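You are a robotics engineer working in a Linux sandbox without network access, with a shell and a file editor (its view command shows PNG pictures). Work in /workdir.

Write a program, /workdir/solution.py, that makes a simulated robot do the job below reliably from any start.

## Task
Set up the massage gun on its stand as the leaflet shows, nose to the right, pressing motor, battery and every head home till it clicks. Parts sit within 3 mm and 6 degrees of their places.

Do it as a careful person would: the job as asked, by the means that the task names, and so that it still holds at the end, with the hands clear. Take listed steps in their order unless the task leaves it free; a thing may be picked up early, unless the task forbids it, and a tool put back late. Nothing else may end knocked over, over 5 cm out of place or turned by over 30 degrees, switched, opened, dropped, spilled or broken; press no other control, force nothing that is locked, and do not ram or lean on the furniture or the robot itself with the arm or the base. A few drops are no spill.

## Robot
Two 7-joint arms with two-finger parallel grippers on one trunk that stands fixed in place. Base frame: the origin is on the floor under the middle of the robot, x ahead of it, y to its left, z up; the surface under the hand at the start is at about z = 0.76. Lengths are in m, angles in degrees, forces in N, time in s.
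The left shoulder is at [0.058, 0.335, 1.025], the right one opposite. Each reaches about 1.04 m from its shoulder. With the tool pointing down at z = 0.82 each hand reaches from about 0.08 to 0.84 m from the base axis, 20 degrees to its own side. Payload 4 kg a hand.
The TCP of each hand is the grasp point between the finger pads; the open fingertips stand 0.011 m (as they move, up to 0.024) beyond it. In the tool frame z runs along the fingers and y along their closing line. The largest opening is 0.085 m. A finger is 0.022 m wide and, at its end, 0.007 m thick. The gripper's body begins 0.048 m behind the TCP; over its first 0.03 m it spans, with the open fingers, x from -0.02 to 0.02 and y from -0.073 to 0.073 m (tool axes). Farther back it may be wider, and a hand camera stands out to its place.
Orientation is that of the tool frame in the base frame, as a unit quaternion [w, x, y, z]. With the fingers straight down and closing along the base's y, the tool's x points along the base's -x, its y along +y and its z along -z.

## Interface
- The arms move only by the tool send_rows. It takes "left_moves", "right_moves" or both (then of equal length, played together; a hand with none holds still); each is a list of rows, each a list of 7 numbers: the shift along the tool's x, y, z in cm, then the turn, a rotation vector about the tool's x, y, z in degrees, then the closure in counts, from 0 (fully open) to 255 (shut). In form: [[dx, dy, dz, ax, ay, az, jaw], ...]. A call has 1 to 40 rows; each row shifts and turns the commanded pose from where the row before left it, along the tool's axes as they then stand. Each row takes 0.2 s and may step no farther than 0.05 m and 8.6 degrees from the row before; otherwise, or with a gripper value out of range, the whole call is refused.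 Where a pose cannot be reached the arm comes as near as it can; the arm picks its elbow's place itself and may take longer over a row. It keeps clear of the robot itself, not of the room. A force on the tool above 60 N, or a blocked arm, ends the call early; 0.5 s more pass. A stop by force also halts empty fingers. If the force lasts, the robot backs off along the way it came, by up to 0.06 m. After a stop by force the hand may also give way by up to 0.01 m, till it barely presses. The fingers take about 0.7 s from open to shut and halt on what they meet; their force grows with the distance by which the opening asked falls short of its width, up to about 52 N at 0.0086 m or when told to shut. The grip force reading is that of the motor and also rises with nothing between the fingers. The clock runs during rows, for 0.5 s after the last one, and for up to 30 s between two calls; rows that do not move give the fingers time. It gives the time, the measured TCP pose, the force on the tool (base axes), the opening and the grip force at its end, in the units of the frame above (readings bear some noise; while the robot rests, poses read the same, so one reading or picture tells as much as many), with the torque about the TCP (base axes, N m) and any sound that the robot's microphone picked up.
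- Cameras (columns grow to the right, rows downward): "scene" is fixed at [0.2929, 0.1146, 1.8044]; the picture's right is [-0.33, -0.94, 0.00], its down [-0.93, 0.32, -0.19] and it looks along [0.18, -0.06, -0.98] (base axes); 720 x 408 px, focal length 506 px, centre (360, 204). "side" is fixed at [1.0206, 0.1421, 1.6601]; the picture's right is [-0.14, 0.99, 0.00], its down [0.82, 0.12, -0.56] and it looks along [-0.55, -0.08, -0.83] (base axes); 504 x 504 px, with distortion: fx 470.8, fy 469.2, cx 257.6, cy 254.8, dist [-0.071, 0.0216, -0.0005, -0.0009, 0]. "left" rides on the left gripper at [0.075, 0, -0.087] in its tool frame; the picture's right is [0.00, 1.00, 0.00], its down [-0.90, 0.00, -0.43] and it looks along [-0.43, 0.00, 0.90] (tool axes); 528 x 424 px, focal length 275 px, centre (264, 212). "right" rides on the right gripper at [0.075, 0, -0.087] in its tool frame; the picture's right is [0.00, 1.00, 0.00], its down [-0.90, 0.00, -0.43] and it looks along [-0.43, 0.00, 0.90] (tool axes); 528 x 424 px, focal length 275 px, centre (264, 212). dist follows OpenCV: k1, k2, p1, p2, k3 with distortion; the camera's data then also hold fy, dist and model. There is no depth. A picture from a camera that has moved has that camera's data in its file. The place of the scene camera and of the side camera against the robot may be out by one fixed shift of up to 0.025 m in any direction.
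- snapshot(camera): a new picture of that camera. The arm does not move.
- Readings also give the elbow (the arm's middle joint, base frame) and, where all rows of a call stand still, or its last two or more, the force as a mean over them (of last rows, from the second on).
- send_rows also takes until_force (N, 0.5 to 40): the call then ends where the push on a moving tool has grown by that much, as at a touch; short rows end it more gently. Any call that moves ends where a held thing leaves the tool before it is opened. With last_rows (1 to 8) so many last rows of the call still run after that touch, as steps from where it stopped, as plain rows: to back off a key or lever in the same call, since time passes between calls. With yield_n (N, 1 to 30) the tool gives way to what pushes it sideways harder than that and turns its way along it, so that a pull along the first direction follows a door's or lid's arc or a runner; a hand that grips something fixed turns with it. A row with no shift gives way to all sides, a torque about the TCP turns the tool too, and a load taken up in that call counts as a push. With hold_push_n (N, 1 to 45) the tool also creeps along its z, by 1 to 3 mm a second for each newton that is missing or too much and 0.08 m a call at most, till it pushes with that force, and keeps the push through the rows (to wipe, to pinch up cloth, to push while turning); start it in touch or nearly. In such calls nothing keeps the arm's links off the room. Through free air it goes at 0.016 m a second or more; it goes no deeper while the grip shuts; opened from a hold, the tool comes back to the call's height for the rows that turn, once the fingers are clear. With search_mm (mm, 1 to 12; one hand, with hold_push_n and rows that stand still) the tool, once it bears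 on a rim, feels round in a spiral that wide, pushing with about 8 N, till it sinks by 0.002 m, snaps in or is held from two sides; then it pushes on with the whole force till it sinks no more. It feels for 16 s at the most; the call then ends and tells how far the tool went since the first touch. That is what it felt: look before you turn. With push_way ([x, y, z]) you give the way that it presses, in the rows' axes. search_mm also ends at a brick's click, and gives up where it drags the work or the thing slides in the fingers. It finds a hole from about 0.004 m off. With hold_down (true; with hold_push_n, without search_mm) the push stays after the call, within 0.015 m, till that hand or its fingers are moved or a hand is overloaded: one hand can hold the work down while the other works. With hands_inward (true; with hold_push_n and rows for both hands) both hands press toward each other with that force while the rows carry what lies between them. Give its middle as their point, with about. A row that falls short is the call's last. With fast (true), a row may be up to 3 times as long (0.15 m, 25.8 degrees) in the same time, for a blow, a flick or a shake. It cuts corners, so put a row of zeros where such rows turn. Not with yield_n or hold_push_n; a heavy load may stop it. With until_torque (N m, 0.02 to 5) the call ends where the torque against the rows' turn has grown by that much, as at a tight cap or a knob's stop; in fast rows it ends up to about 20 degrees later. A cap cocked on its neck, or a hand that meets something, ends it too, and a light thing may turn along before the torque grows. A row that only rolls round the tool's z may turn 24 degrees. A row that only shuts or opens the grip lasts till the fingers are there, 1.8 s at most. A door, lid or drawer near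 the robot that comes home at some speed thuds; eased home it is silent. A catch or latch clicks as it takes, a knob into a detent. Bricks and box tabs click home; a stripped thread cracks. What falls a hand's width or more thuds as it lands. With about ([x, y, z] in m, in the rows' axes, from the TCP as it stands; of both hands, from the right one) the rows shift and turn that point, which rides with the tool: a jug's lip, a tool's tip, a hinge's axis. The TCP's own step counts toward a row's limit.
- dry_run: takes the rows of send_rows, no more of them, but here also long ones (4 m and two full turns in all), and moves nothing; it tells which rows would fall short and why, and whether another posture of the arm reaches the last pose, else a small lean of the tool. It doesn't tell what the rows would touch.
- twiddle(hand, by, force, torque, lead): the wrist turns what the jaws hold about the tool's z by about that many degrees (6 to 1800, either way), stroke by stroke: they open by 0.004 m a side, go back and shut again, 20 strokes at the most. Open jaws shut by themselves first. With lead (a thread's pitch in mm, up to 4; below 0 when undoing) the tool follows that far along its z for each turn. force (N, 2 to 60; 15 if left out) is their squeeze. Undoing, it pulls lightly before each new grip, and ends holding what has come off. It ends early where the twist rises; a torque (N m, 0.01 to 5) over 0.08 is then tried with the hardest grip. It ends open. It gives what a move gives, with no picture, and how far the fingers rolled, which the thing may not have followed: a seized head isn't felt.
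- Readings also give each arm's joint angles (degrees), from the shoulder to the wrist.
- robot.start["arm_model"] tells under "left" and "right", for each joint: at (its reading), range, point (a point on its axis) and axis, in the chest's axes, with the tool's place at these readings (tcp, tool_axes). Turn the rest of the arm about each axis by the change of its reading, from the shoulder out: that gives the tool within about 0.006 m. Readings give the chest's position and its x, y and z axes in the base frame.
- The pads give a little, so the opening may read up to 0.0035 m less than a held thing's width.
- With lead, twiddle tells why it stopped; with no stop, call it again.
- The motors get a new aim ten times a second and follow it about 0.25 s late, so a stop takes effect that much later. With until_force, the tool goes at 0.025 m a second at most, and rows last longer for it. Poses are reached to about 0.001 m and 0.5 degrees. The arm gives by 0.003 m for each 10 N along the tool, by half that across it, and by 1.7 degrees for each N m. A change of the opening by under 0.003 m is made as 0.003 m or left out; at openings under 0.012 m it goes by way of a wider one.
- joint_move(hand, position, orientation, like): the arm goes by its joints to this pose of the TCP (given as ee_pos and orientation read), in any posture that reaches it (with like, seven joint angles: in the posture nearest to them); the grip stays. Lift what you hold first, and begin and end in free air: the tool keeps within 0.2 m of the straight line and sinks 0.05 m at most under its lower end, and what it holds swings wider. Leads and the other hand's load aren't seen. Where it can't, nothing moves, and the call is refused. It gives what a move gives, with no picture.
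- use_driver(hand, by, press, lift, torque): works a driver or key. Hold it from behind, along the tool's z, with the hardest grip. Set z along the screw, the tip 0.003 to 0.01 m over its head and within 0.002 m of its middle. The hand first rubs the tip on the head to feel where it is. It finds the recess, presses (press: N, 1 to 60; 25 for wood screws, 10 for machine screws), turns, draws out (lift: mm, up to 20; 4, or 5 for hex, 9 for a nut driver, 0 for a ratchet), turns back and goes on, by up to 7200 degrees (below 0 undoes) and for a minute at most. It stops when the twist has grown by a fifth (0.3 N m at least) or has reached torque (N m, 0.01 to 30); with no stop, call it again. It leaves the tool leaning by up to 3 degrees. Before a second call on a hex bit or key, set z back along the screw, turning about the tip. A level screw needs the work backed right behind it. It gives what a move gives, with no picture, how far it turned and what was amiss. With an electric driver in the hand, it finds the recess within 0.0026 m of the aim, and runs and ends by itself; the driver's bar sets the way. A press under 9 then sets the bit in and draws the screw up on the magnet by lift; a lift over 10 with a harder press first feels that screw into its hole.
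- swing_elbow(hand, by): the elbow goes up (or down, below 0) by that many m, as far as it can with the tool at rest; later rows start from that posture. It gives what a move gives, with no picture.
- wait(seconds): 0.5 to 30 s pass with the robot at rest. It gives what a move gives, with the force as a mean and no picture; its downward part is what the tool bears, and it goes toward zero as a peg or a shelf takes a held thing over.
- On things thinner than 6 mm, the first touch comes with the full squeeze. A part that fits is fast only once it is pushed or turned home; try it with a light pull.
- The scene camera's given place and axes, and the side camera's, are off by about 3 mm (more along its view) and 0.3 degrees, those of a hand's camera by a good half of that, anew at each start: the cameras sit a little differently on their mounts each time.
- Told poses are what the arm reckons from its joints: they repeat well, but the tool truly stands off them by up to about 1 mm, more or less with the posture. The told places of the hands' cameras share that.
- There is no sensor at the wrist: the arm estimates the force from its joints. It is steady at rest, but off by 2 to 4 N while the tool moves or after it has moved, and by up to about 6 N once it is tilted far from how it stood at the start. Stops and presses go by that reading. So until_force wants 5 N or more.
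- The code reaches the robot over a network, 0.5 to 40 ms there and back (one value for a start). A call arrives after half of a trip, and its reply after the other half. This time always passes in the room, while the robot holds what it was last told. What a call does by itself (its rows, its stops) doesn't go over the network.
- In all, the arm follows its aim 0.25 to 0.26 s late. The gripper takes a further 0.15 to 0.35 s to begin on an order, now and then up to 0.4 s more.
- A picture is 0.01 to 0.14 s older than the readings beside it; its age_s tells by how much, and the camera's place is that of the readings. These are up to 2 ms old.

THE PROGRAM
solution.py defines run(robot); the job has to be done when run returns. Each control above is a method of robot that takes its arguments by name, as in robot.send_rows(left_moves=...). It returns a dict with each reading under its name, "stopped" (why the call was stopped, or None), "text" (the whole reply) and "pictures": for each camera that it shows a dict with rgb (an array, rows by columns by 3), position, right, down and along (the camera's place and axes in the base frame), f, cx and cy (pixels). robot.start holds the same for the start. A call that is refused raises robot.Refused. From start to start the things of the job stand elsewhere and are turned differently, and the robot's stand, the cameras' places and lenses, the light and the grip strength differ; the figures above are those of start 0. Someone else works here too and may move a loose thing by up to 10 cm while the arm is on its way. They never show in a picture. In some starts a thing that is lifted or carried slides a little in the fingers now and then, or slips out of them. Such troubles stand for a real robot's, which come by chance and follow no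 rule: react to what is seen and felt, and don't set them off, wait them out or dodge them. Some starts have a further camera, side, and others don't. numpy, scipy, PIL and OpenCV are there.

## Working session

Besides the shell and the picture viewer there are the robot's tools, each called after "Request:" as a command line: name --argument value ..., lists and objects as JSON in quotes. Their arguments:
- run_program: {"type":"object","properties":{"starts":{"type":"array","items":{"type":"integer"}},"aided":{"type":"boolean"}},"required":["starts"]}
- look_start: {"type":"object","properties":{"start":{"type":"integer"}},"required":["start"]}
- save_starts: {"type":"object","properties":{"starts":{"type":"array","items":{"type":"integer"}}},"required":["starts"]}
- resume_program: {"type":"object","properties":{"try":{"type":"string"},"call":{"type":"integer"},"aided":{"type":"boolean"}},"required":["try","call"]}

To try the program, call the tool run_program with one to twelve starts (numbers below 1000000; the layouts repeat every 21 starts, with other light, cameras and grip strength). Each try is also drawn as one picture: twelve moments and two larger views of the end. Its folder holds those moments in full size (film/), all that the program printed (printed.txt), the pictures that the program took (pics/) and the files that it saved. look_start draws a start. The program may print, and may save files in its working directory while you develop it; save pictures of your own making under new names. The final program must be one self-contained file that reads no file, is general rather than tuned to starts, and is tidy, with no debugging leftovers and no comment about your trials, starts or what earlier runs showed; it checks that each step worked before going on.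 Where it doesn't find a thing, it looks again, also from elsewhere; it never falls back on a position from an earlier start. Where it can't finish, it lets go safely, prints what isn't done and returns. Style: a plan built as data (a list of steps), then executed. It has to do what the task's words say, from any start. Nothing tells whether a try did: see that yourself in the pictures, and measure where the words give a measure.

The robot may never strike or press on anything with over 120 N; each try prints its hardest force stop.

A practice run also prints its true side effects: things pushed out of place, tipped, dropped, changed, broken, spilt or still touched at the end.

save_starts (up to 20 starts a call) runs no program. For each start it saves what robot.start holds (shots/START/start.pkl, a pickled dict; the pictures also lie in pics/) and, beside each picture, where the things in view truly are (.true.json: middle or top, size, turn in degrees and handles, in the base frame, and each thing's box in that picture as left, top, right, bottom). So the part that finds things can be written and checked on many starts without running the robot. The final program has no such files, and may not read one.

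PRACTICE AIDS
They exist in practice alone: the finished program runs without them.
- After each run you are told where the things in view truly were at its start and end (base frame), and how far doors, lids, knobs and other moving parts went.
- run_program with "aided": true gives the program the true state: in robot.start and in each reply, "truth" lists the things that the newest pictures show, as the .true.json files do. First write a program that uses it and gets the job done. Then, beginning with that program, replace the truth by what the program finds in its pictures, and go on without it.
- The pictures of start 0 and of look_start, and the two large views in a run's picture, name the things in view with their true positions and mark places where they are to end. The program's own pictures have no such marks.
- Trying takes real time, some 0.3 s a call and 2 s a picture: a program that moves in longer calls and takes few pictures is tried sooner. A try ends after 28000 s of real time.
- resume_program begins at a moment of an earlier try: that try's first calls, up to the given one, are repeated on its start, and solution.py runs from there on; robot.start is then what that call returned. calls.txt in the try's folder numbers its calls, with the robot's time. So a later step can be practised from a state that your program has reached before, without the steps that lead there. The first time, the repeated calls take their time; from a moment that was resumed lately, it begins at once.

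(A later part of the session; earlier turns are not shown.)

```bash
cd /workdir; cat src/b_models.py; ls dev; cat dev/wrap.py dev/trace.py dev/off.py dev/sum.sh
```

```text
# ------------------------------------------------- the things, sizes in mm

ALONG_X = turn(Y, 90)
HEADS = {"flat": "blue", "bullet": "red", "fork": "green",
         "wedge": "yellow", "thumb": "orange", "cushion": "white"}
RINGS = {name: (-125 + 50 * i, -35) for i, name in enumerate(HEADS)}
WELLS = {"handle": (-40, 35, 21.3), "battery": (105, 35, 19.3)}
HOLDERS = [(210, 0), (290, 0), (290, -80), (-210, 0), (-290, 0), (-210, 75), (-290, 75)]
PEG = (-264, -78)
STAND_HEIGHT, BOARD_HEIGHT = 32, 14
SHOULDER = 112
NOSE = (80, 0, 40)


def disc(x, y, z, radius, paint):
    return lathe([(radius, z - 0.2), (radius, z)], paint, shift([x, y, 0]))


def stand_solids():
    solids = [block((-151.7, 151.7), (-71.7, 71.7), (0, STAND_HEIGHT), "grey")]
    for name, (x, y) in RINGS.items():
        solids += [disc(x, y, STAND_HEIGHT + 0.2, 18.5, HEADS[name]),
                   disc(x, y, STAND_HEIGHT + 0.4, 8.3, "black")]
    return solids + [disc(x, y, STAND_HEIGHT + 0.2, r, "black") for x, y, r in WELLS.values()]


def board_solids():
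    top = (BOARD_HEIGHT, 38)
    return [block((-330, 330), (-110, 110), (0, BOARD_HEIGHT), "wood"),
            block((185, 315), (-18, 18), top, "wood"), block((265, 315), (-98, -62), top, "wood"),
            block((-315, -185), (-18, 18), top, "wood"), block((-315, -185), (57, 93), top, "wood"),
            lathe([(22, BOARD_HEIGHT), (22, 26)], "wood", shift([*PEG, 0])),
            lathe([(15, 26), (15, 38)], "wood", shift([*PEG, 0]))]


def rounded(levels, paint):
    """A piece with round corners from (half length, half width, corner radius, height) levels."""
    return Solid([(sx * (x - r + r * np.cos(a)), sy * (y - r + r * np.sin(a)), z) for x, y, r, z in levels
                  for sx in (-1, 1) for sy in (-1, 1) for a in np.linspace(0, np.pi / 2, 5)], paint)


def box_solids():
    return [rounded([(116, 78, 26, 0), (127, 89, 28, 160)], "cream"),
            rounded([(136, 98, 36, 160), (136, 98, 36, 177)], "cream"),
            block((-153, 153), (-40, 40), (132, 170))]


def leaflet_solids():
    return [Solid([(x, y, z) for x in (-210, 210) for y, z in ((-96, 0), (0, 265), (96, 0))], "cream")]


def head_solids(name):
    paint = HEADS.get(name, "black")
    stem = [lathe([(6.5, 0), (8, 1.5), (8, 18)], "black"), lathe([(12, 18), (12, 34)], paint)]
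    if name == "fork":
        prong = [(6, 46)] + dome(6, 64.6, 6, steps=3)
        yoke = [(15.7, 6.7, 2.5, 34), (17.8, 8.8, 3.5, 36.3), (17.8, 8.8, 3.5, 44.6), (15.7, 6.7, 2.5, 46.8)]
        return stem + [rounded(yoke, paint)] + [lathe(prong, paint, shift([x, 0, 0]), sides=16) for x in (-11.5, 11.5)]
    if name == "wedge":
        return stem + [rounded([(17, 11.1, 1.5, 35), (17, 3.2, 1.5, 67.2)], paint)]
    profile = {
        "flat": [(12, 34), (18.9, 42), (18.9, 54), (17.4, 55.8)],
        "bullet": [(11, 34), (11, 52.5), (9.9, 60), (6.7, 69), (3.9, 72.5), (0, 73.8)],
        "thumb": [(12, 34), (13.3, 42), (14, 50), (13.4, 57), (10.2, 63.5), (7, 66.5), (0, 68)],
        "cushion": [(18, 33.5)] + dome(18, 58, 6, steps=4),
        "ball": dome(23, 53, 23, -60, 10),
    }[name]
    return stem + [lathe(profile, paint, squash=0.76 if name == "thumb" else 1)]


def motor_solids():
    axis = shift([0, 0, NOSE[2]]) @ ALONG_X
    return [lathe([(20, 0), (20, 24)], "black"),
            lathe([(23.8, -52), (26, -49.8), (26, 30)], "steel", axis), lathe([(26.2, 30), (26.2, 35)], "blue", axis),
            lathe([(26, 35), (26, 42.4), (16, 58.3)], "steel", axis),
            lathe([(13.8, 58.3), (13.8, NOSE[0])], "steel", axis),
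            lathe([(8.2, NOSE[0]), (8.2, NOSE[0] + 0.2)], "black", axis)]


def part_solids(name):
    """A part's pieces; z is its axis, with the end that goes in at 0, and x is its wide way."""
    if name == "battery":
        return [lathe([(17, 0), (18.9, 2), (18.9, 50)], "black"), lathe([(18.9, 50), (18.9, 70.5), (17.8, 71.6)], "teal")]
    if name == "handle":
        return [lathe([(19.3, 0), (20.8, 1.5), (20.8, SHOULDER)], "black"),
                lathe([(15, SHOULDER), (15, 122.6)], "steel"), lathe([(15, 122.6), (13.6, 124)], "silver")]
    return motor_solids() if name == "motor" else head_solids(name)


# A hold is a place for the pads: its pose in the part, the turns about the part's axis and the
# tilts about the closing line at which the jaws can close on it, its width, how unwelcome it is,
# and whether it is firm enough to press the part home with.
Hold = namedtuple("Hold", "pose spins tilts width cost firm")
ANY_WAY, WIDE_WAY, THIN_WAY = tuple(range(0, 360, 15)), (90, 270), (0, 180)


def hold(height, spins, width, cost=0.0, roll=0, tilts=range(-135, 136, 15)):
    return Hold(shift(height * MM * Z) @ turn(X, roll), spins, tilts, width * MM, cost, True)


def by_faces(low, high, cost, spins=ANY_WAY, tilts=(0,)):
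    """Holds in which the jaws close along the part's axis."""
    return [hold((low + high) / 2, spins, high - low, cost, roll, tilts)._replace(firm=False) for roll in (90, -90)]


# paint, patch: what marks a part out and where; symmetry: the turn about its axis after which it
# looks the same (0 if it is round); rests: how it lies when it has fallen over.
Kind = namedtuple("Kind", "paint patch symmetry rests holds")
NECK = [hold(27, ANY_WAY, 24, 0.5), hold(21, ANY_WAY, 24, 0.6), hold(6, ANY_WAY, 16, 1.0)]
PARTS = {
    "battery": Kind("teal", (0, 0, 61), 0, [turn(X, 90)],
                    [hold(56, ANY_WAY, 37.8), hold(44, ANY_WAY, 37.8), hold(30, ANY_WAY, 37.8),
                     hold(14, ANY_WAY, 37.8, 0.4), *by_faces(0, 71.6, 0.6)]),
    "handle": Kind("silver", (0, 0, 121), 0, [turn(X, 90)],
                   [hold(96, ANY_WAY, 41.6), hold(75, ANY_WAY, 41.6), hold(40, ANY_WAY, 41.6, 0.3)]),
    "motor": Kind("silver", (5, 0, 45), 360, [turn(X, 102), turn(X, -102)],
                  [hold(40, THIN_WAY, 52, abs(roll) / 80, roll) for roll in (0, 15, -15, 30, -30, 60, -60, 90, -90)]),
    "ball": Kind("black", (0, 0, 53), 0, [turn(X, 73)], [hold(53, ANY_WAY, 45.6), *NECK]),
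    "flat": Kind("blue", (0, 0, 44), 0, [turn(X, 75)],
                 [hold(48, ANY_WAY, 37.8), *NECK, *by_faces(0, 55.8, 0.6)]),
    "bullet": Kind("red", (0, 0, 44), 0, [turn(X, 92)],
                   [hold(46, ANY_WAY, 22), hold(40, ANY_WAY, 24, 0.2), hold(52, ANY_WAY, 22, 0.3),
                    *NECK, *by_faces(0, 73.8, 0.9)]),
    "fork": Kind("green", (0, 0, 42), 180, [turn(X, 100), turn(X, 76)],
                 [hold(50, WIDE_WAY, 35.6), hold(42, WIDE_WAY, 35.6, 0.1), hold(60, WIDE_WAY, 35, 0.2),
                  hold(46, THIN_WAY, 17.6, 0.4), *NECK, *by_faces(0, 70.6, 1.0, THIN_WAY, (0, 15, -15))]),
    "wedge": Kind("yellow", (0, 0, 44), 180, [turn(X, 103)],
                  [hold(48, WIDE_WAY, 34), hold(56, WIDE_WAY, 34, 0.1), hold(31, THIN_WAY, 24, 0.6), *NECK]),
    "thumb": Kind("orange", (0, 0, 44), 180, [turn(X, 93)],
                  [hold(50, THIN_WAY, 21.3), hold(50, WIDE_WAY, 28, 0.4), *NECK, *by_faces(0, 68, 0.9)]),
    "cushion": Kind("white", (0, 0, 48), 0, [turn(X, 90)], [hold(47, ANY_WAY, 36), *NECK, *by_faces(0, 64, 0.6)]),
}
# What each part goes into or onto, and how deep in mm.
SOCKETS = {"battery": ("stand", 26), "handle": ("stand", 26), "motor": ("handle", 12), "ball": ("motor", 18),
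           **{name: ("stand", 18) for name in HEADS}}


def place_of(name, world):
    """The pose in which a part belongs."""
    host, depth = world[SOCKETS[name][0]].pose, SOCKETS[name][1]
    if name == "motor":
        return frame(host[:3, 2], world["stand"].pose[:3, 0], moved(host, SHOULDER * MM * Z))
    if name == "ball":
        return host @ shift((np.array(NOSE) - depth * X) * MM) @ ALONG_X
    x, y = RINGS[name] if name in RINGS else WELLS[name][:2]
    return host @ shift(np.array([x, y, STAND_HEIGHT - depth]) * MM)


def nearest_alike(goal, part):
    """Of the poses that look the same as the goal, the one nearest to the part's."""
    symmetry = PARTS[part.name].symmetry
    if not symmetry:
        return frame(goal[:3, 2], part.pose[:3, 0], goal[:3, 3])
    return max((goal @ turn(Z, angle) for angle in range(0, 360, symmetry)),
               key=lambda pose: pose[:3, 0] @ part.pose[:3, 0])


# ------------------------------------------------------------- the robot

WIDEST = 0.0852
WIDTH_PER_COUNT = 0.000333
WRIST_TO_TCP = 0.309
CAMERA_MOUNT = frame([-0.4305, 0, 0.9026], Y, [0.075, 0, -0.087])
HAND_SOLIDS = [
    Solid([(x, s * y, z) for x in (-20, 20) for s in (-1, 1) for y, z in ((20, -46), (42, -80), (38, -100))]),
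    lathe([(38, -230), (38, -90)], sides=12),
    block((37, 97), (-14, 14), (-116, -82)),
    block((-57, -37), (-22, 22), (-117, -80)),
    block((35, 84), (-50, 50), (-163, -139)),
    lathe([(55, -365), (55, -255), (44, -170)], sides=12),
]
HAND_SKIN = np.vstack([solid.skin(spacing * MM) for solid, spacing
                       in zip(HAND_SOLIDS, (14, 20, 12, 14, 16, 36))])


def fingertip(width):
    """How far the fingertips stand beyond the TCP at an opening."""
    return np.sqrt(0.05715 ** 2 - (width / 2 - 0.0055) ** 2) - 0.0329


def finger_solids(width):
    """The pad, the finger and the links behind it, for both sides."""
    half, tip = width / 2 / MM, fingertip(width) / MM
    closure = 1 - width / WIDEST
    outlines = [
        [(7, half, tip), (7, half + 7, tip), (11, half, tip - 4), (11, half + 7, tip - 4),
         (11, half, tip - 38), (11, half + 7, tip - 38)],
        [(8, half + 7, tip - 5), (8, half + 12, tip - 7), (9, half + 14, tip - 14),
         (9, half + 7, tip - 40), (9, half + 15, tip - 40)],
        [(20, half + 2, tip - 44), (20, half + 13, tip - 39), (14, half + 31, tip - 48),
         (14, 69 - 7 * closure, -87 + 24 * closure), (20, 8, -77), (14, 32, -92)],
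    ]
    return [Solid([(sx * x, sy * y, z) for x, y, z in outline for sx in (-1, 1)])
            for outline in outlines for sy in (-1, 1)]


@functools.lru_cache(maxsize=None)
def hand_model(width_mm):
    """A hand's pieces at an opening, points on its fingers, and points all over it."""
    fingers = finger_solids(width_mm * MM)
    tips = np.vstack([solid.skin(5 * MM) for solid in fingers[:4]])
    links = np.vstack([solid.skin(13 * MM) for solid in fingers[4:]])
    return fingers + HAND_SOLIDS, tips, np.vstack([links, HAND_SKIN])


def hand_clearance(bodies, tools, width, reach=0.02):
    """The room around a hand at a stack of poses; all but the fingers count 3 mm thicker."""
    _, tips, rest = hand_model(round(width / MM))
    return np.minimum(clearance(bodies, moved(tools, tips), reach),
                      clearance(bodies, moved(tools, rest), reach + 3 * MM) - 3 * MM)


def spin(axis, angles):
    """Rotation matrices about one axis for an array of angles in radians."""
    cross = np.array([[0, -axis[2], axis[1]], [axis[2], 0, -axis[0]], [-axis[1], axis[0], 0]])
    angles = np.asarray(angles)[..., None, None]
    return np.eye(3) + np.sin(angles) * cross + (1 - np.cos(angles)) * (cross @ cross)


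class Arm:
    """The kinematics of one arm; postures are joint angles in radians."""

    def __init__(self, model, chest):
        self.rest = np.radians(model["at"])
        self.limits = np.radians(model["range"])
        self.pivots = np.array(model["point"]) + chest
        self.axes = unit(model["axis"])
        self.tool = pose_of(Rotation.from_matrix(np.transpose(model["tool_axes"])).as_matrix(),
                            np.array(model["tcp"]) + chest)
        tools, pivots, axes = self.forward(np.zeros((1, 7)))
        self.signs = np.sign(axes[0].sum(1))
        self.upright = tools[0, :3, :3]
        self.shoulder = pivots[0, 1]
        self.upper, self.fore = np.linalg.norm(pivots[0, [3, 5]] - pivots[0, [1, 3]], axis=1)

    def forward(self, postures):
        """Tool poses, and each joint's pivot and axis, for a stack of postures."""
        pose = np.tile(np.eye(4), (len(postures), 1, 1))
        pivots, axes = [], []
        for i in range(7):
            pivots.append(pose[:, :3, :3] @ self.pivots[i] + pose[:, :3, 3])
            axes.append(pose[:, :3, :3] @ self.axes[i])
            joint = np.tile(np.eye(4), (len(postures), 1, 1))
            joint[:, :3, :3] = spin(self.axes[i], postures[:, i] - self.rest[i])
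            joint[:, :3, 3] = self.pivots[i] - joint[:, :3, :3] @ self.pivots[i]
            pose = pose @ joint
        return pose @ self.tool, np.stack(pivots, 1), np.stack(axes, 1)

    def postures(self, tools):
        """Rough postures for a stack of tool poses, by elbow place and flip, and their strain."""
        swivels = np.radians(np.arange(-75, 76, 15))
        span = tools[:, :3, 3] - WRIST_TO_TCP * tools[:, :3, 2] - self.shoulder
        length = np.linalg.norm(span, axis=1)[:, None, None]
        along = span[:, None] / length
        across = unit(np.cross(along, Z) + 1e-9)
        outward = np.cos(swivels)[:, None] * np.cross(across, along) + np.sin(swivels)[:, None] * across
        cosine = np.clip((length ** 2 + self.upper ** 2 - self.fore ** 2) / (2 * length * self.upper), -1, 1)
        upper = cosine * along + np.sqrt(1 - cosine ** 2) * outward
        a1, a2 = np.arctan2(upper[..., 1], upper[..., 0]), np.arccos(np.clip(upper[..., 2], -1, 1))
        rotation = spin(Z, a1) @ spin(Y, a2)
        fore = np.einsum("nkij,nki->nkj", rotation, unit(span[:, None] - self.upper * upper))
        a3, a4 = np.arctan2(fore[..., 1], fore[..., 0]), np.arccos(np.clip(fore[..., 2], -1, 1))
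        rotation = rotation @ spin(Z, a3) @ spin(Y, a4)
        wrist = rotation.swapaxes(-1, -2) @ (tools[:, :3, :3] @ self.upright.T)[:, None]
        angles = np.stack([a1, a2, a3, a4, np.arctan2(wrist[..., 1, 2], wrist[..., 0, 2]),
                           np.arccos(np.clip(wrist[..., 2, 2], -1, 1)),
                           np.arctan2(wrist[..., 2, 1], -wrist[..., 2, 0])], axis=-1)
        flipped = angles * [1, 1, 1, 1, 1, -1, 1] + np.pi * np.array([0, 0, 0, 0, 1, 0, 1])
        postures = (np.concatenate([angles, flipped], axis=1) * self.signs + np.pi) % (2 * np.pi) - np.pi
        room = np.degrees(np.minimum(postures - self.limits[:, 0], self.limits[:, 1] - postures))
        room[..., 3] -= 8
        strain = (np.maximum(0, 1 - room / 30) ** 2).sum(-1) * 2 + 0.4 * np.tile(swivels, 2) ** 2
        strain += np.maximum(0, 1 - np.abs(np.degrees(postures[..., 5])) / 20)
        return postures, np.where(room.min(-1) > 6, strain, np.inf)

    def solve(self, tool, posture):
        """The posture near the given one that reaches a tool pose exactly, or None."""
        for _ in range(30):
            reached, pivots, axes = (v[0] for v in self.forward(posture[None]))
            error = np.r_[tool[:3, 3] - reached[:3, 3], 0.3 * twist_of(tool @ inverse(reached))[3:]]
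            if np.linalg.norm(error) < 1e-4:
                return posture
            jacobian = np.vstack([np.cross(axes, reached[:3, 3] - pivots).T, 0.3 * axes.T])
            step = jacobian.T @ np.linalg.solve(jacobian @ jacobian.T + 1e-5 * np.eye(6), error)
            posture = np.clip(posture + step * min(1, 0.25 / np.abs(step).max()),
                              self.limits[:, 0] + 0.04, self.limits[:, 1] - 0.04)
        return None

    def bones(self, postures):
        """Points along the middle of the upper arm and the forearm."""
        pivots = self.forward(postures)[1]
        share = np.linspace(0, 1, 9)[:, None]
        return np.concatenate([pivots[:, [a]] * (1 - share) + pivots[:, [b]] * share
                               for a, b in ((1, 3), (3, 5))], axis=1)[:, 3:]

    def links(self, posture):
        """The upper arm and the forearm as bodies."""
        pivots = self.forward(posture[None])[1][0]
        links = []
        for start, end in ((pivots[1], pivots[3]), (pivots[3], pivots[5])):
            length = np.linalg.norm(end - start) / MM
            tube = lathe([(35, -55), (60, -25), (60, length + 25), (35, length + 55)], sides=8)
            links.append(Body("arm", [tube], frame(end - start, Y + 0.01 * X, start)))
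        return links


col.py
collect.py
collect2.py
e1.py
e2.py
e3.py
e4.py
e5.py
ed.py
fake.py
kin.py
lib0.py
off.py
plan.sh
shape.py
sum.sh
t1.py
t10.py
t11.py
t12.py
t13.py
t14.py
t15.py
t16.py
t17.py
t18.py
t19.py
t2.py
t20.py
t21.py
t22.py
t23.py
t24.py
t25.py
t26.py
t27.py
t28.py
t29.py
t3.py
t30.py
t31.py
t32.py
t33.py
t34.py
t4.py
t5.py
t6.py
t7.py
t8.py
t9.py
trace.py
wrap.py
x1.py
x2.py


# ======================= development harness (never part of the final program)
import pickle,time,traceback
np.set_printoptions(precision=2,suppress=True,linewidth=200)
class Dev:
    log=[];T={};tag='';t0=time.time();rig=None;f=None;calls=0;worlds=[]
def note(*a):
    if Dev.f is None: Dev.f=open('notes.txt','w')
    print(f"[{Dev.calls} {Dev.rig.now['time_s'] if Dev.rig else 0:.0f}s]",*a,file=Dev.f,flush=True)
def lean(now): return {k:x for k,x in now.items() if k not in('pictures','truth','arm_model')}
class Spy:
    def __init__(s,robot):
        s.r=robot;s.Refused=robot.Refused;s.start=robot.start
        for t in robot.start.get('truth',[]) or []: Dev.T[t['name']]=t
    def __getattr__(s,k):
        fn=getattr(s.r,k)
        def f(**a):
            Dev.calls+=1
            r=fn(**a)
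            for t in r.get('truth',[]) or []: Dev.T[t['name']]=t
            if k=='snapshot':
                p=r['pictures'][a['camera']]
                Dev.log.append(dict(tag=Dev.tag,call=Dev.calls,side=a['camera'],pic={x:y for x,y in p.items() if x!='rgb'},now=lean(Dev.rig.now),truth=dict(Dev.T),
                    world={n:b.pose for n,b in Dev.rig.world.items()},loads={h:(b.name,b.pose) for h,b in Dev.rig.loads.items()}))
            else:
                stop=r.get('stopped') or ''
                if 'as much as was asked' in stop: stop='touch' if a.get('until_force') and not getattr(Dev.rig.call,'__name__','')=='c' else ''
                said=[l[:200] for l in r['text'].split('\n') if 'heard' in l and 'snap' not in l or 'reach' in l or 'search' in l or 'felt' in l]
                if stop or said: note('   *',k,a.get('until_force',''),stop[:150],*said)
            return r
        return f
_init=Rig.__init__
def _spy_init(self,robot):
    _init(self,Spy(robot));Dev.rig=self
Rig.__init__=_spy_init
def keep_world(tag):
    Dev.worlds.append(dict(tag=tag,call=Dev.calls,world={n:b.pose for n,b in Dev.rig.world.items()},heaps={n:b.corners for n,b in Dev.rig.world.items() if n.startswith('heap')},now=lean(Dev.rig.now),loads={h:(b.name,b.pose) for h,b in Dev.rig.loads.items()},truth=dict(Dev.T),lenses={h:(l.mount,l.gains) for h,l in Dev.rig.lenses.items()}))
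def dump():
    pickle.dump(dict(log=Dev.log,worlds=Dev.worlds,truth=Dev.T,start={k:x for k,x in Dev.rig.robot.start.items() if k not in('truth','pictures')}),open('log.pkl','wb'))
TN={'battery':'spare battery','handle':'gun handle','motor':'gun motor','stand':'gun stand','board':'drying board','box':'A-marked box','leaflet':'massage gun leaflet',**{n:n+' head' for n in list(HEADS)+['ball']}}
def err(b):
    t=Dev.T.get(TN.get(b.name))
    return '' if t is None else f"err{(b.centre()-t['centre'])*1000} tilt{angle_between(b.pose[:3,2],Z):.1f}/{t['tilt']}"
TN={'battery':'spare battery','handle':'gun handle','motor':'gun motor','stand':'gun stand','board':'drying board','box':'A-marked box','leaflet':'massage gun leaflet',**{n:n+' head' for n in list(HEADS)+['ball']}}
def v1(v,k=1000): return '['+' '.join(f'{x*k:.1f}' for x in v)+']'
def err(b):
    t=Dev.T.get(TN.get(b.name))
    c=moved(b.pose,[0.003,0,0.033]) if b.name=='motor' else b.centre()
    return '' if t is None else f"err{v1(c-t['centre'])} t{angle_between(b.pose[:3,2],Z):.0f}/{t['tilt']}"
def _trace(cls,name,show=None,tag=False):
    fn=getattr(cls,name) if cls else globals()[name]
    def w(*a,**k):
        if tag: Dev.tag=name+' '+' '.join(x for x in a if isinstance(x,str))
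        r=fn(*a,**k)
        if show:
            try:
                text=show(r,*a,**k)
                if text is not None: note(name,text)
            except Exception: note(traceback.format_exc())
        return r
    setattr(cls,name,w) if cls else globals().__setitem__(name,w)
_ti=Trouble.__init__
def _t(self,*a): _ti(self,*a);note('!!',*a);keep_world('trouble '+str(a[0]))
Trouble.__init__=_t
def _move(r,rig,name,*a):
    m,d=r
    if m is None: return 'NONE'
    if isinstance(m,Shove): return f'{m.name} SHOVE {m.side[0]}{m.cost:.1f} {v1(m.offset)} z{v1(m.tool[:3,2],1)}'
    g=m.grip;c=g[:3,3]+g[:3,2]*fingertip(m.width)
    return f"{m.name} {'direct' if d else 'DETOUR'} {m.side[0]}{m.cost:.1f} p{angle_between(-g[:3,2],Z):.0f} z{c[2]*1000:.0f} w{m.width*1000:.0f}+{(m.opening-m.width)*1000:.0f}"
def _dv(pose,goal,part): return '%.1fmm %.1fdeg'%tuple(np.multiply(deviation(pose,goal,part),[1000,1]))
_trace(None,'next_move',_move)
_trace(None,'locate',lambda r,p,*a,**k:f"{p.name} q{r.quality:.2f} {err(r.body)}" if r else p.name+' none')
_trace(Eyes,'survey',lambda r,e:keep_world('survey'),True)
_trace(Eyes,'inspect',None,True)
_trace(Eyes,'follow_stand',lambda r,e,g:f"{_dv(e.world['stand'].pose,g,Body('motor',stand_solids()))} {angle_between(e.world['stand'].pose[:3,0],-Y):.1f} {err(e.world['stand'])} board {err(e.world['board'])}",True)
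def _meas(r,e,side,views,g):
    b=r[0].body;return f"{b.name} n{len(views)} q{r[0].quality:.2f} host{r[1].quality:.2f} chg {_dv(b.pose,e.rig.load(side).pose,b)} off{v1(moved(inverse(place_of(b.name,e.world)),b.pose[:3,3]))} {deviation(b.pose,place_of(b.name,e.world),b)[1]:.1f}deg {err(b)}"
_trace(Eyes,'measure',_meas)
_trace(Job,'grasp',lambda r,j,m,v:f"{m.name} w{j.rig.width(m.side)*1000:.1f}/{m.width*1000:.0f} {err(j.world[m.name])}",True)
_trace(Job,'lay_down',lambda *a:'',True)
_trace(Job,'steady',lambda r,j,*a:r,True)
_trace(Rig,'lead',lambda r,rig,side,a,b:f"{side} {np.degrees(b-a).round().astype(int)} off {np.degrees(rig.posture(side)-b).round().astype(int)}")
def _ver(r,e,views):
    keep_world('verify')
    if e.seated: return ' '.join(f"{n}:{_dv(e.world[n].pose,place_of(n,e.world),e.world[n])}" for n in e.seated)
_trace(Eyes,'verify',_ver);_trace(Eyes,'look_over',None,True)
_g=Job.grasp
def _grasp(j,m,v):
    lg=j.let_go
    def spy(side,*a):
        t=j.failed_grips[-1];note('MISS',m.name,'off(tool)',v1((inverse(t)@j.rig.tool(side))[:3,3]),'F',v1(j.rig.force(side),1),f"w{j.rig.width(side)*1000:.1f}",'z',v1(t[:3,2],1),err(j.world[m.name]));lg(side,*a)
    j.let_go=spy
    try: return _g(j,m,v)
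    finally: del j.let_go
Job.grasp=_grasp
def _tb(name):
    fn=getattr(Job,name)
    def w(*a):
        try: return fn(*a)
        except Trouble: raise
        except Exception: note(traceback.format_exc());raise
    setattr(Job,name,w)
for _n in ('survey','face','install','mend','withdraw','check'): _tb(_n)
_trace(Job,'insert',lambda r,j,s:keep_world('insert'),True)
_trace(Job,'install',lambda r,j,n:None if (n in Dev.done) else (Dev.done.add(n) or 'DONE '+n));Dev.done=set()
def _felt(name):
    fn=getattr(Job,name)
    def p(j,side,home,up,*a):
        rig=j.rig;call=rig.call;log=[]
        def state(): 
            d=rig.tool(side)[:3,3]-home[:3,3];return f"{d@up*1000:.1f}/{v1(d@frame(up,X+Y,0)[:3,:2])}/{np.degrees(np.linalg.norm(twist_of(inverse(home)@rig.tool(side))[3:])):.1f}"
        def c(control,**k):
            n=rig.clicks;r=call(control,**k);log.append(f"{k.get('until_force','H')}:{state()}{' click' if rig.clicks>n else ''}{'' if r['stopped'] or 'until_force' not in k else ' nostop'}");return r
        rig.call=c;r=None
        try: r=fn(j,side,home,up,*a);return r
        finally: del rig.call;note(name,rig.loads[side].name,' | '.join(log),r)
    setattr(Job,name,p)
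_felt('enter');_felt('press')
_run=run
def run(robot):
    try: _run(robot)
    except Exception: note(traceback.format_exc());print('EXC')
    keep_world('end');dump()
# offline helpers: loads the modules, logs and draws overlays
import sys,pickle,glob,time;sys.path[:0]=['/workdir','/workdir/dev']
for _f in sorted(glob.glob('/workdir/src/[a-z]_*.py')): exec(compile(open(_f).read(),_f,'exec'))
np.set_printoptions(precision=2,suppress=True,linewidth=200)
TN={'battery':'spare battery','handle':'gun handle','motor':'gun motor','stand':'gun stand','board':'drying board','box':'A-marked box','leaflet':'massage gun leaflet',**{n:n+' head' for n in list(HEADS)+['ball']}}
def solids_of(n): return SCENERY[n][0] if n in SCENERY else part_solids(n)
def rundir(r):
    return r if '/' in str(r) else sorted(glob.glob(f'/workdir/runs/010_start{r}'))[-1] if isinstance(r,int) else '/workdir/runs/'+r
def load(r,calibrated=False):
    d=rundir(r);L=pickle.load(open(d+'/log.pkl','rb'))
    class R: start=L['start']
    rig=Rig(R);V=[]
    if calibrated:
        for h,(m,g) in L['worlds'][-1]['lenses'].items(): rig.lenses[h].mount,rig.lenses[h].gains=m,g
    files=sorted((f for f in glob.glob(d+'/pics/*.png') or glob.glob(d.replace('/runs/','/keep/')+'/pics/*.png') if not f.split('/')[-1].startswith('000')),key=lambda f:int(f.split('/')[-1].split('_')[0]))
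    files=files if len(files)==len(L['log']) else [None]*len(L['log'])
    for l,f in zip(L['log'],files):
        if l['side']=='scene': continue
        rig.now=l['now'];pic=dict(l['pic'],rgb=cv2.imread(f)[:,:,::-1] if f else np.zeros((424,528,3),np.uint8))
        v=View(pic,rig.lenses[l['side']],rig.in_sight(l['side']));v.tag=l['tag'];v.side=l['side'];v.l=l;V.append(v)
    rig.now=L['start']
    return rig,V,L
def setworld(rig,w):
    rig.world.clear()
    for n,p in w['world'].items():
        if n.startswith('heap'):
            if 'heaps' in w: rig.world[n]=Body(n,[Solid(w['heaps'][n]*1000)],p)
        elif n in TN: rig.world[n]=Body(n,solids_of(n),p)
def err(b,T):
    t=T.get(TN.get(b.name))
    if t is None: return ''
    c=moved(b.pose,[0.003,0,0.033]) if b.name=='motor' else b.centre()
    return f"err{(c-t['centre'])*1000} tilt{angle_between(b.pose[:3,2],Z):.1f}/{t['tilt']}"
def draw(view,bodies,others=(),centre=None,half=70,zoom=4,reach=0.002,gam=0.7):
    c=view.project(bodies[0].centre() if centre is None else centre).round().astype(int)
    M=np.array([[zoom,0,(half-c[0])*zoom],[0,zoom,(half-c[1])*zoom]],float)
    im=cv2.warpAffine((view.rgb[:,:,::-1]**gam*255).astype(np.uint8),M,(int(2*half*zoom),)*2,flags=cv2.INTER_CUBIC)
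    for b in bodies:
        e=find_edges(b,view,[o for o in list(others)+list(bodies) if o is not b],reach)
        px=view.project(e.points)
        for p,n,o,w in zip(px,e.normals,e.offsets,e.weights):
            cv2.circle(im,tuple((M@[*p,1]).round().astype(int).tolist()),1,(255,0,255),-1)
            if w>0.15: cv2.circle(im,tuple((M@[*(p+n*o),1]).round().astype(int).tolist()),1,(0,255,0),-1)
    return im
def sheet(ims,cols,name='a'):
    ims=list(ims)+[np.zeros_like(ims[0])]*(-len(ims)%cols)
    cv2.imwrite(f'/workdir/v/{name}.png',np.vstack([np.hstack(ims[i:i+cols]) for i in range(0,len(ims),cols)]))
def yaw(P): return np.degrees(np.arctan2(P[1,0],P[0,0]))
class Kin:
    """kinematic stand-in: joint_move only"""
    class Refused(Exception): pass
    def __init__(s,rig,pic=None): s.rig=rig;s.moves=[];s.pic=pic
    def joint_move(s,hand,position,orientation,like):
        n=dict(s.rig.now);s.moves.append((hand,np.abs(np.array(like)-n[hand+'_joint angles']).max().round()))
        n.update({hand+'_joint angles':like,hand+'_ee_pos':position,hand+'_orientation':orientation,'stopped':None,'text':''});return n
    def wait(s,seconds): return dict(s.rig.now,text='')
    def snapshot(s,camera):
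        T=s.rig.tool(camera)@CAMERA_MOUNT
        return {'pictures':{camera:dict(rgb=np.zeros((424,528,3),np.uint8),f=275,cx=264,cy=212,position=T[:3,3],right=T[:3,0],down=T[:3,1],along=T[:3,2])}}
def at_view(rig,v,L):
    rig.now=v.l['now'];setworld(rig,dict(v.l,heaps=L['worlds'][0]['heaps']));rig.loads={h:Body(n,solids_of(n),p) for h,(n,p) in v.l['loads'].items()}
    rig.aims={h:rig.tool(h) for h in SIDES};v.robot_parts=rig.in_sight(v.side);rig.robot=Kin(rig)
def job_at(rig):
    j=Job.__new__(Job);j.rig=rig;j.world=rig.world;j.eyes=Eyes(rig);j.failed_grips=[];j.doubted={};j.outdated=False;return j

def at_world(rig,w):
    rig.now=w['now'];setworld(rig,w);rig.loads={h:Body(n,solids_of(n),p) for h,(n,p) in w.get('loads',{}).items()}
    rig.aims={h:rig.tool(h) for h in SIDES};rig.robot=Kin(rig)
#!/bin/bash
# sum.sh RUN : keeps the pictures and sums up the notes
cd /workdir
for d in runs/$1_start*; do
  [ -d $d/pics ] && { mkdir -p keep/$(basename $d); cp -rn $d/pics $d/film keep/$(basename $d)/ 2>/dev/null; }
  echo "== $(basename $d): $(grep DONE $d/notes.txt | sed 's/.*DONE //' | cut -c1-3 | tr '\n' ' ') $(tail -1 $d/calls.txt | cut -d' ' -f1-3) lead $(grep -c '] lead' $d/notes.txt) pecks $(grep 'enter' $d/notes.txt | grep -c 'H:.*H:')"
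  grep -E '!!|Traceback|Error' $d/notes.txt | grep -v refused | sed 's/^\[[0-9]* [0-9]*s\] !! //' | sort | uniq -c | sort -rn | head -8 | tr '\n' ';' | tr -s ' '; echo
done
```

```bash
cd /workdir; for d in runs/019_start*; do echo "== $d"; grep -E "(enter|press) ball|steady" $d/notes.txt | cut -c1-420; done
```

```text
== runs/019_start10
[441 913s] steady left
[443 916s] enter ball H:23.2/[-0.5 -0.0]/0.3 | 9:9.7/[0.6 0.2]/0.4 True
[445 923s] press ball 20:4.6/[2.9 -1.0]/0.7 | 30:5.0/[9.8 -3.3]/3.0 False
[470 955s] steady left
[472 958s] enter ball H:23.3/[0.1 0.3]/0.2 | 9:10.9/[0.8 0.3]/0.1 True
[474 965s] press ball 20:5.3/[4.5 -1.1]/1.6 | 30:2.7/[11.8 -3.7]/3.7 click True
== runs/019_start11
[323 609s] steady left
[325 614s] enter ball H:23.5/[-0.4 -0.1]/0.3 | 9:-0.9/[0.7 0.0]/0.4 True
[327 620s] press ball 20:-0.4/[4.1 0.4]/1.5 | 30:0.2/[8.4 0.6]/3.2 False
[361 665s] steady left
[363 668s] enter ball H:23.1/[0.6 0.8]/0.4 | 9:10.7/[0.4 1.2]/0.3 True
[366 677s] press ball 20:5.4/[2.4 -0.0]/0.4 | 30:5.4/[6.1 -1.6]/1.6 | 40:6.3/[11.6 -3.1]/3.5 False
[393 713s] steady left
[401 724s] enter ball H:22.6/[-0.1 0.7]/0.2 | 9:14.7/[0.7 0.8]/0.1 | H:23.0/[0.7 -0.8]/0.2 | 9:16.2/[1.5 -0.2]/0.1 | H:22.5/[-2.1 -0.2]/0.1 | 9:15.8/[-1.3 -0.2]/0.1 | H:22.8/[-0.2 0.7]/0.2 | 9:12.5/[0.7 1.7]/0.2 True
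[404 732s] press ball 20:5.4/[2.3 1.0]/0.7 | 30:5.7/[6.0 1.6]/1.0 | 40:5.2/[11.4 2.3]/1.4 False
== runs/019_start12
[266 587s] steady left
[268 590s] enter ball H:23.2/[-0.1 0.1]/0.3 | 9:10.9/[0.6 0.2]/0.3 True
[270 596s] press ball 20:5.9/[2.9 0.5]/0.7 | 30:3.1/[5.4 -0.7]/1.3 click True
== runs/019_start13
[377 879s] steady left
[379 882s] enter ball H:23.7/[-0.6 -0.4]/0.3 | 9:10.7/[0.7 0.7]/0.6 True
[382 891s] press ball 20:6.8/[1.6 -0.6]/0.7 | 30:8.0/[3.5 -0.6]/1.8 | 40:6.5/[8.3 -4.4]/4.3 click True
== runs/019_start14
[256 475s] steady left
[258 478s] enter ball H:23.2/[0.1 -0.2]/0.3 | 9:10.5/[0.7 0.6]/0.1 True
[260 484s] press ball 20:6.3/[3.1 0.6]/0.8 | 30:6.9/[8.1 -2.2]/2.5 False
[285 516s] steady left
[287 519s] enter ball H:23.6/[-0.2 0.2]/0.1 | 9:10.3/[0.4 1.2]/0.1 True
[289 525s] press ball 20:6.1/[2.7 0.6]/0.7 | 30:6.6/[8.1 -1.4]/2.6 False
[314 556s] steady left
[316 560s] enter ball H:22.9/[-0.5 0.3]/0.2 | 9:11.3/[0.8 0.9]/0.1 True
[318 566s] press ball 20:7.2/[4.2 0.1]/0.9 | 30:8.3/[8.6 -1.4]/2.3 False
[343 598s] steady left
[345 601s] enter ball H:23.4/[0.0 0.1]/0.1 | 9:11.6/[0.6 2.3]/0.2 True
[347 608s] press ball 20:7.1/[4.1 0.6]/1.0 | 30:8.0/[8.7 -0.6]/2.7 False
[372 640s] steady left
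[374 644s] enter ball H:23.2/[-0.1 -0.7]/0.2 | 9:11.1/[0.3 1.9]/0.1 True
[376 650s] press ball 20:7.3/[3.9 1.0]/0.9 | 30:8.5/[8.4 -0.0]/2.6 False
[403 690s] steady left
[405 694s] enter ball H:22.8/[0.2 -0.1]/0.1 | 9:10.2/[0.9 0.6]/0.3 True
[407 700s] press ball 20:6.6/[4.2 0.2]/1.1 | 30:6.7/[9.1 -0.0]/2.7 False
[433 739s] steady left
[435 742s] enter ball H:22.6/[-0.1 -0.3]/0.2 | 9:10.1/[0.4 2.1]/0.1 True
[437 749s] press ball 20:6.2/[4.5 0.7]/1.1 | 30:7.5/[9.0 -0.1]/2.5 False
[464 788s] steady left
[466 792s] enter ball H:23.1/[0.2 -0.2]/0.2 | 9:10.9/[1.2 0.5]/0.1 True
[468 797s] press ball 20:6.8/[4.0 -0.0]/1.0 | 30:7.8/[8.7 -1.2]/2.6 False
[494 835s] steady left
[496 838s] enter ball H:23.5/[-0.4 0.3]/0.3 | 9:10.7/[0.8 1.6]/0.4 True
[498 844s] press ball 20:6.8/[4.4 0.5]/0.9 | 30:7.4/[9.5 -0.8]/2.5 False
[903 1539s] steady left
[905 1543s] enter ball H:23.4/[0.0 0.5]/0.2 | 9:9.8/[1.0 0.8]/0.3 True
[907 1549s] press ball 20:6.5/[4.6 -0.5]/1.2 | 30:4.1/[10.6 -3.3]/3.2 click True
== runs/019_start15
[268 532s] steady left
[270 535s] enter ball H:23.1/[-0.3 0.5]/0.3 | 9:9.6/[0.7 1.1]/0.5 True
[272 541s] press ball 20:6.0/[3.7 -0.0]/1.0 | 30:5.8/[8.7 -1.4]/2.3 False
[297 574s] steady left
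[299 577s] enter ball H:22.2/[-0.4 0.1]/0.2 | 9:10.6/[1.1 1.0]/0.4 True
[301 583s] press ball 20:6.7/[4.4 -0.3]/0.9 | 30:6.7/[9.0 -1.8]/2.4 False
[326 614s] steady left
[328 618s] enter ball H:23.1/[-0.6 -0.2]/0.1 | 9:10.5/[1.1 0.6]/0.4 True
[330 623s] press ball 20:6.4/[4.1 0.0]/1.1 | 30:6.7/[9.6 -1.0]/2.3 False
[355 654s] steady left
[357 657s] enter ball H:22.8/[0.3 0.2]/0.3 | 9:10.0/[0.5 -0.6]/0.2 True
[360 666s] press ball 20:5.6/[3.2 -0.6]/0.9 | 30:7.0/[7.3 -1.9]/2.6 | 40:1.3/[20.1 -2.9]/5.6 click True
[640 1113s] steady left
== runs/019_start16
[305 569s] steady left
[307 572s] enter ball H:22.8/[0.7 1.1]/0.4 | 9:11.5/[0.9 1.8]/0.3 True
[310 582s] press ball 20:6.3/[2.4 0.9]/0.5 | 30:6.1/[6.8 0.6]/1.7 | 40:4.8/[15.2 -3.8]/5.6 click True
[629 1122s] steady left
== runs/019_start5
[258 483s] steady left
[260 487s] enter ball H:23.2/[0.1 -0.9]/0.2 | 9:5.6/[0.5 0.7]/0.2 True
[263 497s] press ball 20:5.0/[2.8 0.4]/0.6 | 30:5.8/[7.2 -0.5]/1.5 | 40:8.6/[13.1 -7.5]/6.6 click True
```

```bash
cd /workdir; for d in runs/019_start{5,12,14}; do echo "== $d"; grep -E "press " $d/notes.txt | cut -c1-260; done; cat src/a_geometry.py | sed -n 1,110p
```

```text
== runs/019_start5
[92 201s] press battery 20:0.2/[-0.1 -0.1]/0.3 click True
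[129 257s] press handle  True
[170 328s] press motor 20:2.4/[0.2 -0.1]/0.4 | 30:1.9/[0.6 -0.1]/0.5 | 40:1.6/[1.1 -0.1]/0.8 False
[211 404s] press motor 20:1.6/[-0.0 -0.4]/0.4 | 30:1.6/[-0.0 -0.2]/0.5 | 40:0.2/[-0.3 -1.9]/0.9 click True
[263 497s] press ball 20:5.0/[2.8 0.4]/0.6 | 30:5.8/[7.2 -0.5]/1.5 | 40:8.6/[13.1 -7.5]/6.6 click True
[304 580s] press fork 20:0.4/[0.1 -0.4]/0.5 click True
[346 654s] press wedge 20:4.7/[0.1 -0.2]/0.5 | 30:0.7/[0.9 -0.9]/0.3 click True
[397 742s] press thumb 20:4.8/[0.4 0.2]/0.7 | 30:4.0/[0.8 0.0]/0.6 | 40:-0.4/[-0.0 -0.3]/1.1 click True
[437 811s] press cushion 20:4.4/[1.6 0.1]/0.4 | 30:-0.1/[1.0 0.1]/0.9 click True
[479 891s] press bullet 20:2.3/[-0.0 -1.1]/0.2 | 30:0.8/[0.4 -0.4]/0.6 click True
[552 1034s] press flat 20:4.4/[0.3 -0.6]/0.1 | 30:-0.2/[0.6 0.2]/0.7 click True
== runs/019_start12
[63 139s] press battery 20:-0.5/[-0.4 0.0]/0.7 click True
[103 210s] press handle  True
[220 508s] press motor 20:1.6/[0.5 0.6]/0.2 | 30:1.2/[1.3 0.6]/1.0 | 40:-2.1/[4.2 -0.0]/2.5 click True
[270 596s] press ball 20:5.9/[2.9 0.5]/0.7 | 30:3.1/[5.4 -0.7]/1.3 click True
[316 680s] press fork 20:0.1/[0.2 0.0]/0.3 click True
[357 752s] press wedge 20:2.1/[-0.5 -1.1]/0.4 click True
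[407 834s] press thumb 20:4.0/[0.1 -0.1]/0.3 | 30:-0.1/[0.2 -0.2]/1.0 click True
[453 911s] press cushion 20:4.4/[0.4 0.3]/0.5 | 30:-0.0/[0.3 -0.2]/0.3 click True
[494 972s] press bullet 20:0.6/[0.3 -0.3]/0.5 click True
[536 1046s] press flat 20:5.6/[0.2 0.2]/0.4 | 30:3.5/[1.2 -1.8]/1.1 | 40:-1.0/[1.2 -0.4]/2.9 click True
== runs/019_start14
[97 200s] press battery 20:-0.0/[-0.0 0.1]/0.3 click True
[134 256s] press handle  True
[209 401s] press motor 20:0.8/[1.2 -0.2]/0.4 click True
[260 484s] press ball 20:6.3/[3.1 0.6]/0.8 | 30:6.9/[8.1 -2.2]/2.5 False
[289 525s] press ball 20:6.1/[2.7 0.6]/0.7 | 30:6.6/[8.1 -1.4]/2.6 False
[318 566s] press ball 20:7.2/[4.2 0.1]/0.9 | 30:8.3/[8.6 -1.4]/2.3 False
[347 608s] press ball 20:7.1/[4.1 0.6]/1.0 | 30:8.0/[8.7 -0.6]/2.7 False
[376 650s] press ball 20:7.3/[3.9 1.0]/0.9 | 30:8.5/[8.4 -0.0]/2.6 False
[407 700s] press ball 20:6.6/[4.2 0.2]/1.1 | 30:6.7/[9.1 -0.0]/2.7 False
[437 749s] press ball 20:6.2/[4.5 0.7]/1.1 | 30:7.5/[9.0 -0.1]/2.5 False
[468 797s] press ball 20:6.8/[4.0 -0.0]/1.0 | 30:7.8/[8.7 -1.2]/2.6 False
[498 844s] press ball 20:6.8/[4.4 0.5]/0.9 | 30:7.4/[9.5 -0.8]/2.5 False
[569 987s] press fork 20:4.7/[1.2 -0.7]/0.9 | 30:3.4/[1.6 -1.0]/2.4 False
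[612 1061s] press fork 20:5.1/[-0.0 -0.3]/0.2 | 30:3.7/[0.2 -0.7]/0.2 | 40:-0.6/[0.1 -0.9]/0.4 click True
[650 1119s] press wedge 20:-0.1/[-0.2 -0.4]/0.3 click True
[695 1191s] press thumb 20:4.7/[0.4 0.7]/0.4 | 30:-0.1/[0.0 0.5]/0.8 click True
[741 1268s] press cushion 20:4.1/[1.1 -0.0]/0.4 | 30:0.1/[0.7 -0.4]/0.3 click True
[807 1388s] press bullet 20:5.2/[0.1 -0.4]/0.4 | 30:-0.0/[0.5 -0.0]/1.1 click True
[848 1455s] press flat 20:4.6/[-0.1 -0.2]/0.1 | 30:0.1/[-0.1 -0.1]/0.3 click True
[907 1549s] press ball 20:6.5/[4.6 -0.5]/1.2 | 30:4.1/[10.6 -3.3]/3.2 click True
"""Sets up the massage gun and its heads on their stand, as the leaflet shows.

Things are modelled as convex pieces. Their poses are found by fitting the
pieces' outlines to the hand cameras' pictures, and the same pieces serve to
plan grasps and paths that touch nothing. The job itself is the list PLAN.
"""
import functools
import itertools
from collections import namedtuple

import cv2
import numpy as np
from scipy.linalg import block_diag
from scipy.spatial import ConvexHull
from scipy.spatial.transform import Rotation

MM = 0.001
TABLE_Z = 0.76
X, Y, Z = np.eye(3)
SIDES = ("left", "right")


class Trouble(Exception):
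    """An attempt failed in a way that a new look and a new attempt may mend."""


# ---------------------------------------------------------------- geometry

def unit(v):
    v = np.asarray(v, float)
    return v / np.linalg.norm(v, axis=-1, keepdims=True)


def pose_of(rotation, position):
    pose = np.eye(4)
    pose[:3, :3], pose[:3, 3] = rotation, position
    return pose


def shift(offset):
    return pose_of(np.eye(3), offset)


def turn(axis, degrees):
    return pose_of(Rotation.from_rotvec(unit(axis) * np.radians(degrees)).as_matrix(), 0)


def frame(z, x_hint, position):
    """The pose whose z axis is given and whose x axis lies nearest to the hint."""
    z = unit(z)
    x = unit(x_hint - z * (z @ x_hint))
    return pose_of(np.column_stack([x, np.cross(z, x), z]), position)


def twist(vector):
    """The pose made of a shift (first three numbers) and a rotation vector."""
    return pose_of(Rotation.from_rotvec(vector[3:]).as_matrix(), vector[:3])


def twist_of(pose):
    return np.r_[pose[:3, 3], Rotation.from_matrix(pose[:3, :3]).as_rotvec()]


def moved(pose, points):
    """Points as seen from outside a pose, or from outside each of a stack of poses."""
    points = np.asarray(points, float)
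    if pose.ndim == 2:
        return points @ pose[:3, :3].T + pose[:3, 3]
    return points @ pose[:, :3, :3].transpose(0, 2, 1) + pose[:, None, :3, 3]


def angle_between(a, b):
    return np.degrees(np.arccos(np.clip(np.sum(unit(a) * unit(b), axis=-1), -1, 1)))


def direction(azimuth, elevation):
    a, e = np.radians(azimuth), np.radians(elevation)
    return np.array([np.cos(a) * np.cos(e), np.sin(a) * np.cos(e), np.sin(e)])


inverse = np.linalg.inv


def within(points, low, high, margin):
    """Which points lie in a box or less than a margin outside it."""
    x, y, z = (np.abs(points[:, i] - (low[i] + high[i]) / 2) < (high[i] - low[i]) / 2 + margin for i in range(3))
    return x & y & z


class Solid:
    """A convex piece of one paint, spanned by points given in mm."""

    def __init__(self, points, paint=None):
        points = np.asarray(points, float) * MM
        hull = ConvexHull(points)
        self.paint = paint
        self.points = points[hull.vertices]
        self.facets = points[hull.simplices]
        planes = np.unique(hull.equations.round(6), axis=0)
        self.normals, self.offsets = planes[:, :3], planes[:, 3]
        self.low, self.high = self.points.min(0), self.points.max(0)
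        self.centre = (self.low + self.high) / 2
        self.radius = np.linalg.norm(self.points - self.centre, axis=1).max()

    def skin(self, spacing):
        """Points all over the surface, about `spacing` apart, corners first."""
        points = [self.points]
        for corners in self.facets:
            n = int(np.linalg.norm(corners - np.roll(corners, 1, 0), axis=1).max() / spacing * 1.5) + 1
            i, j = np.triu_indices(n + 1)
```

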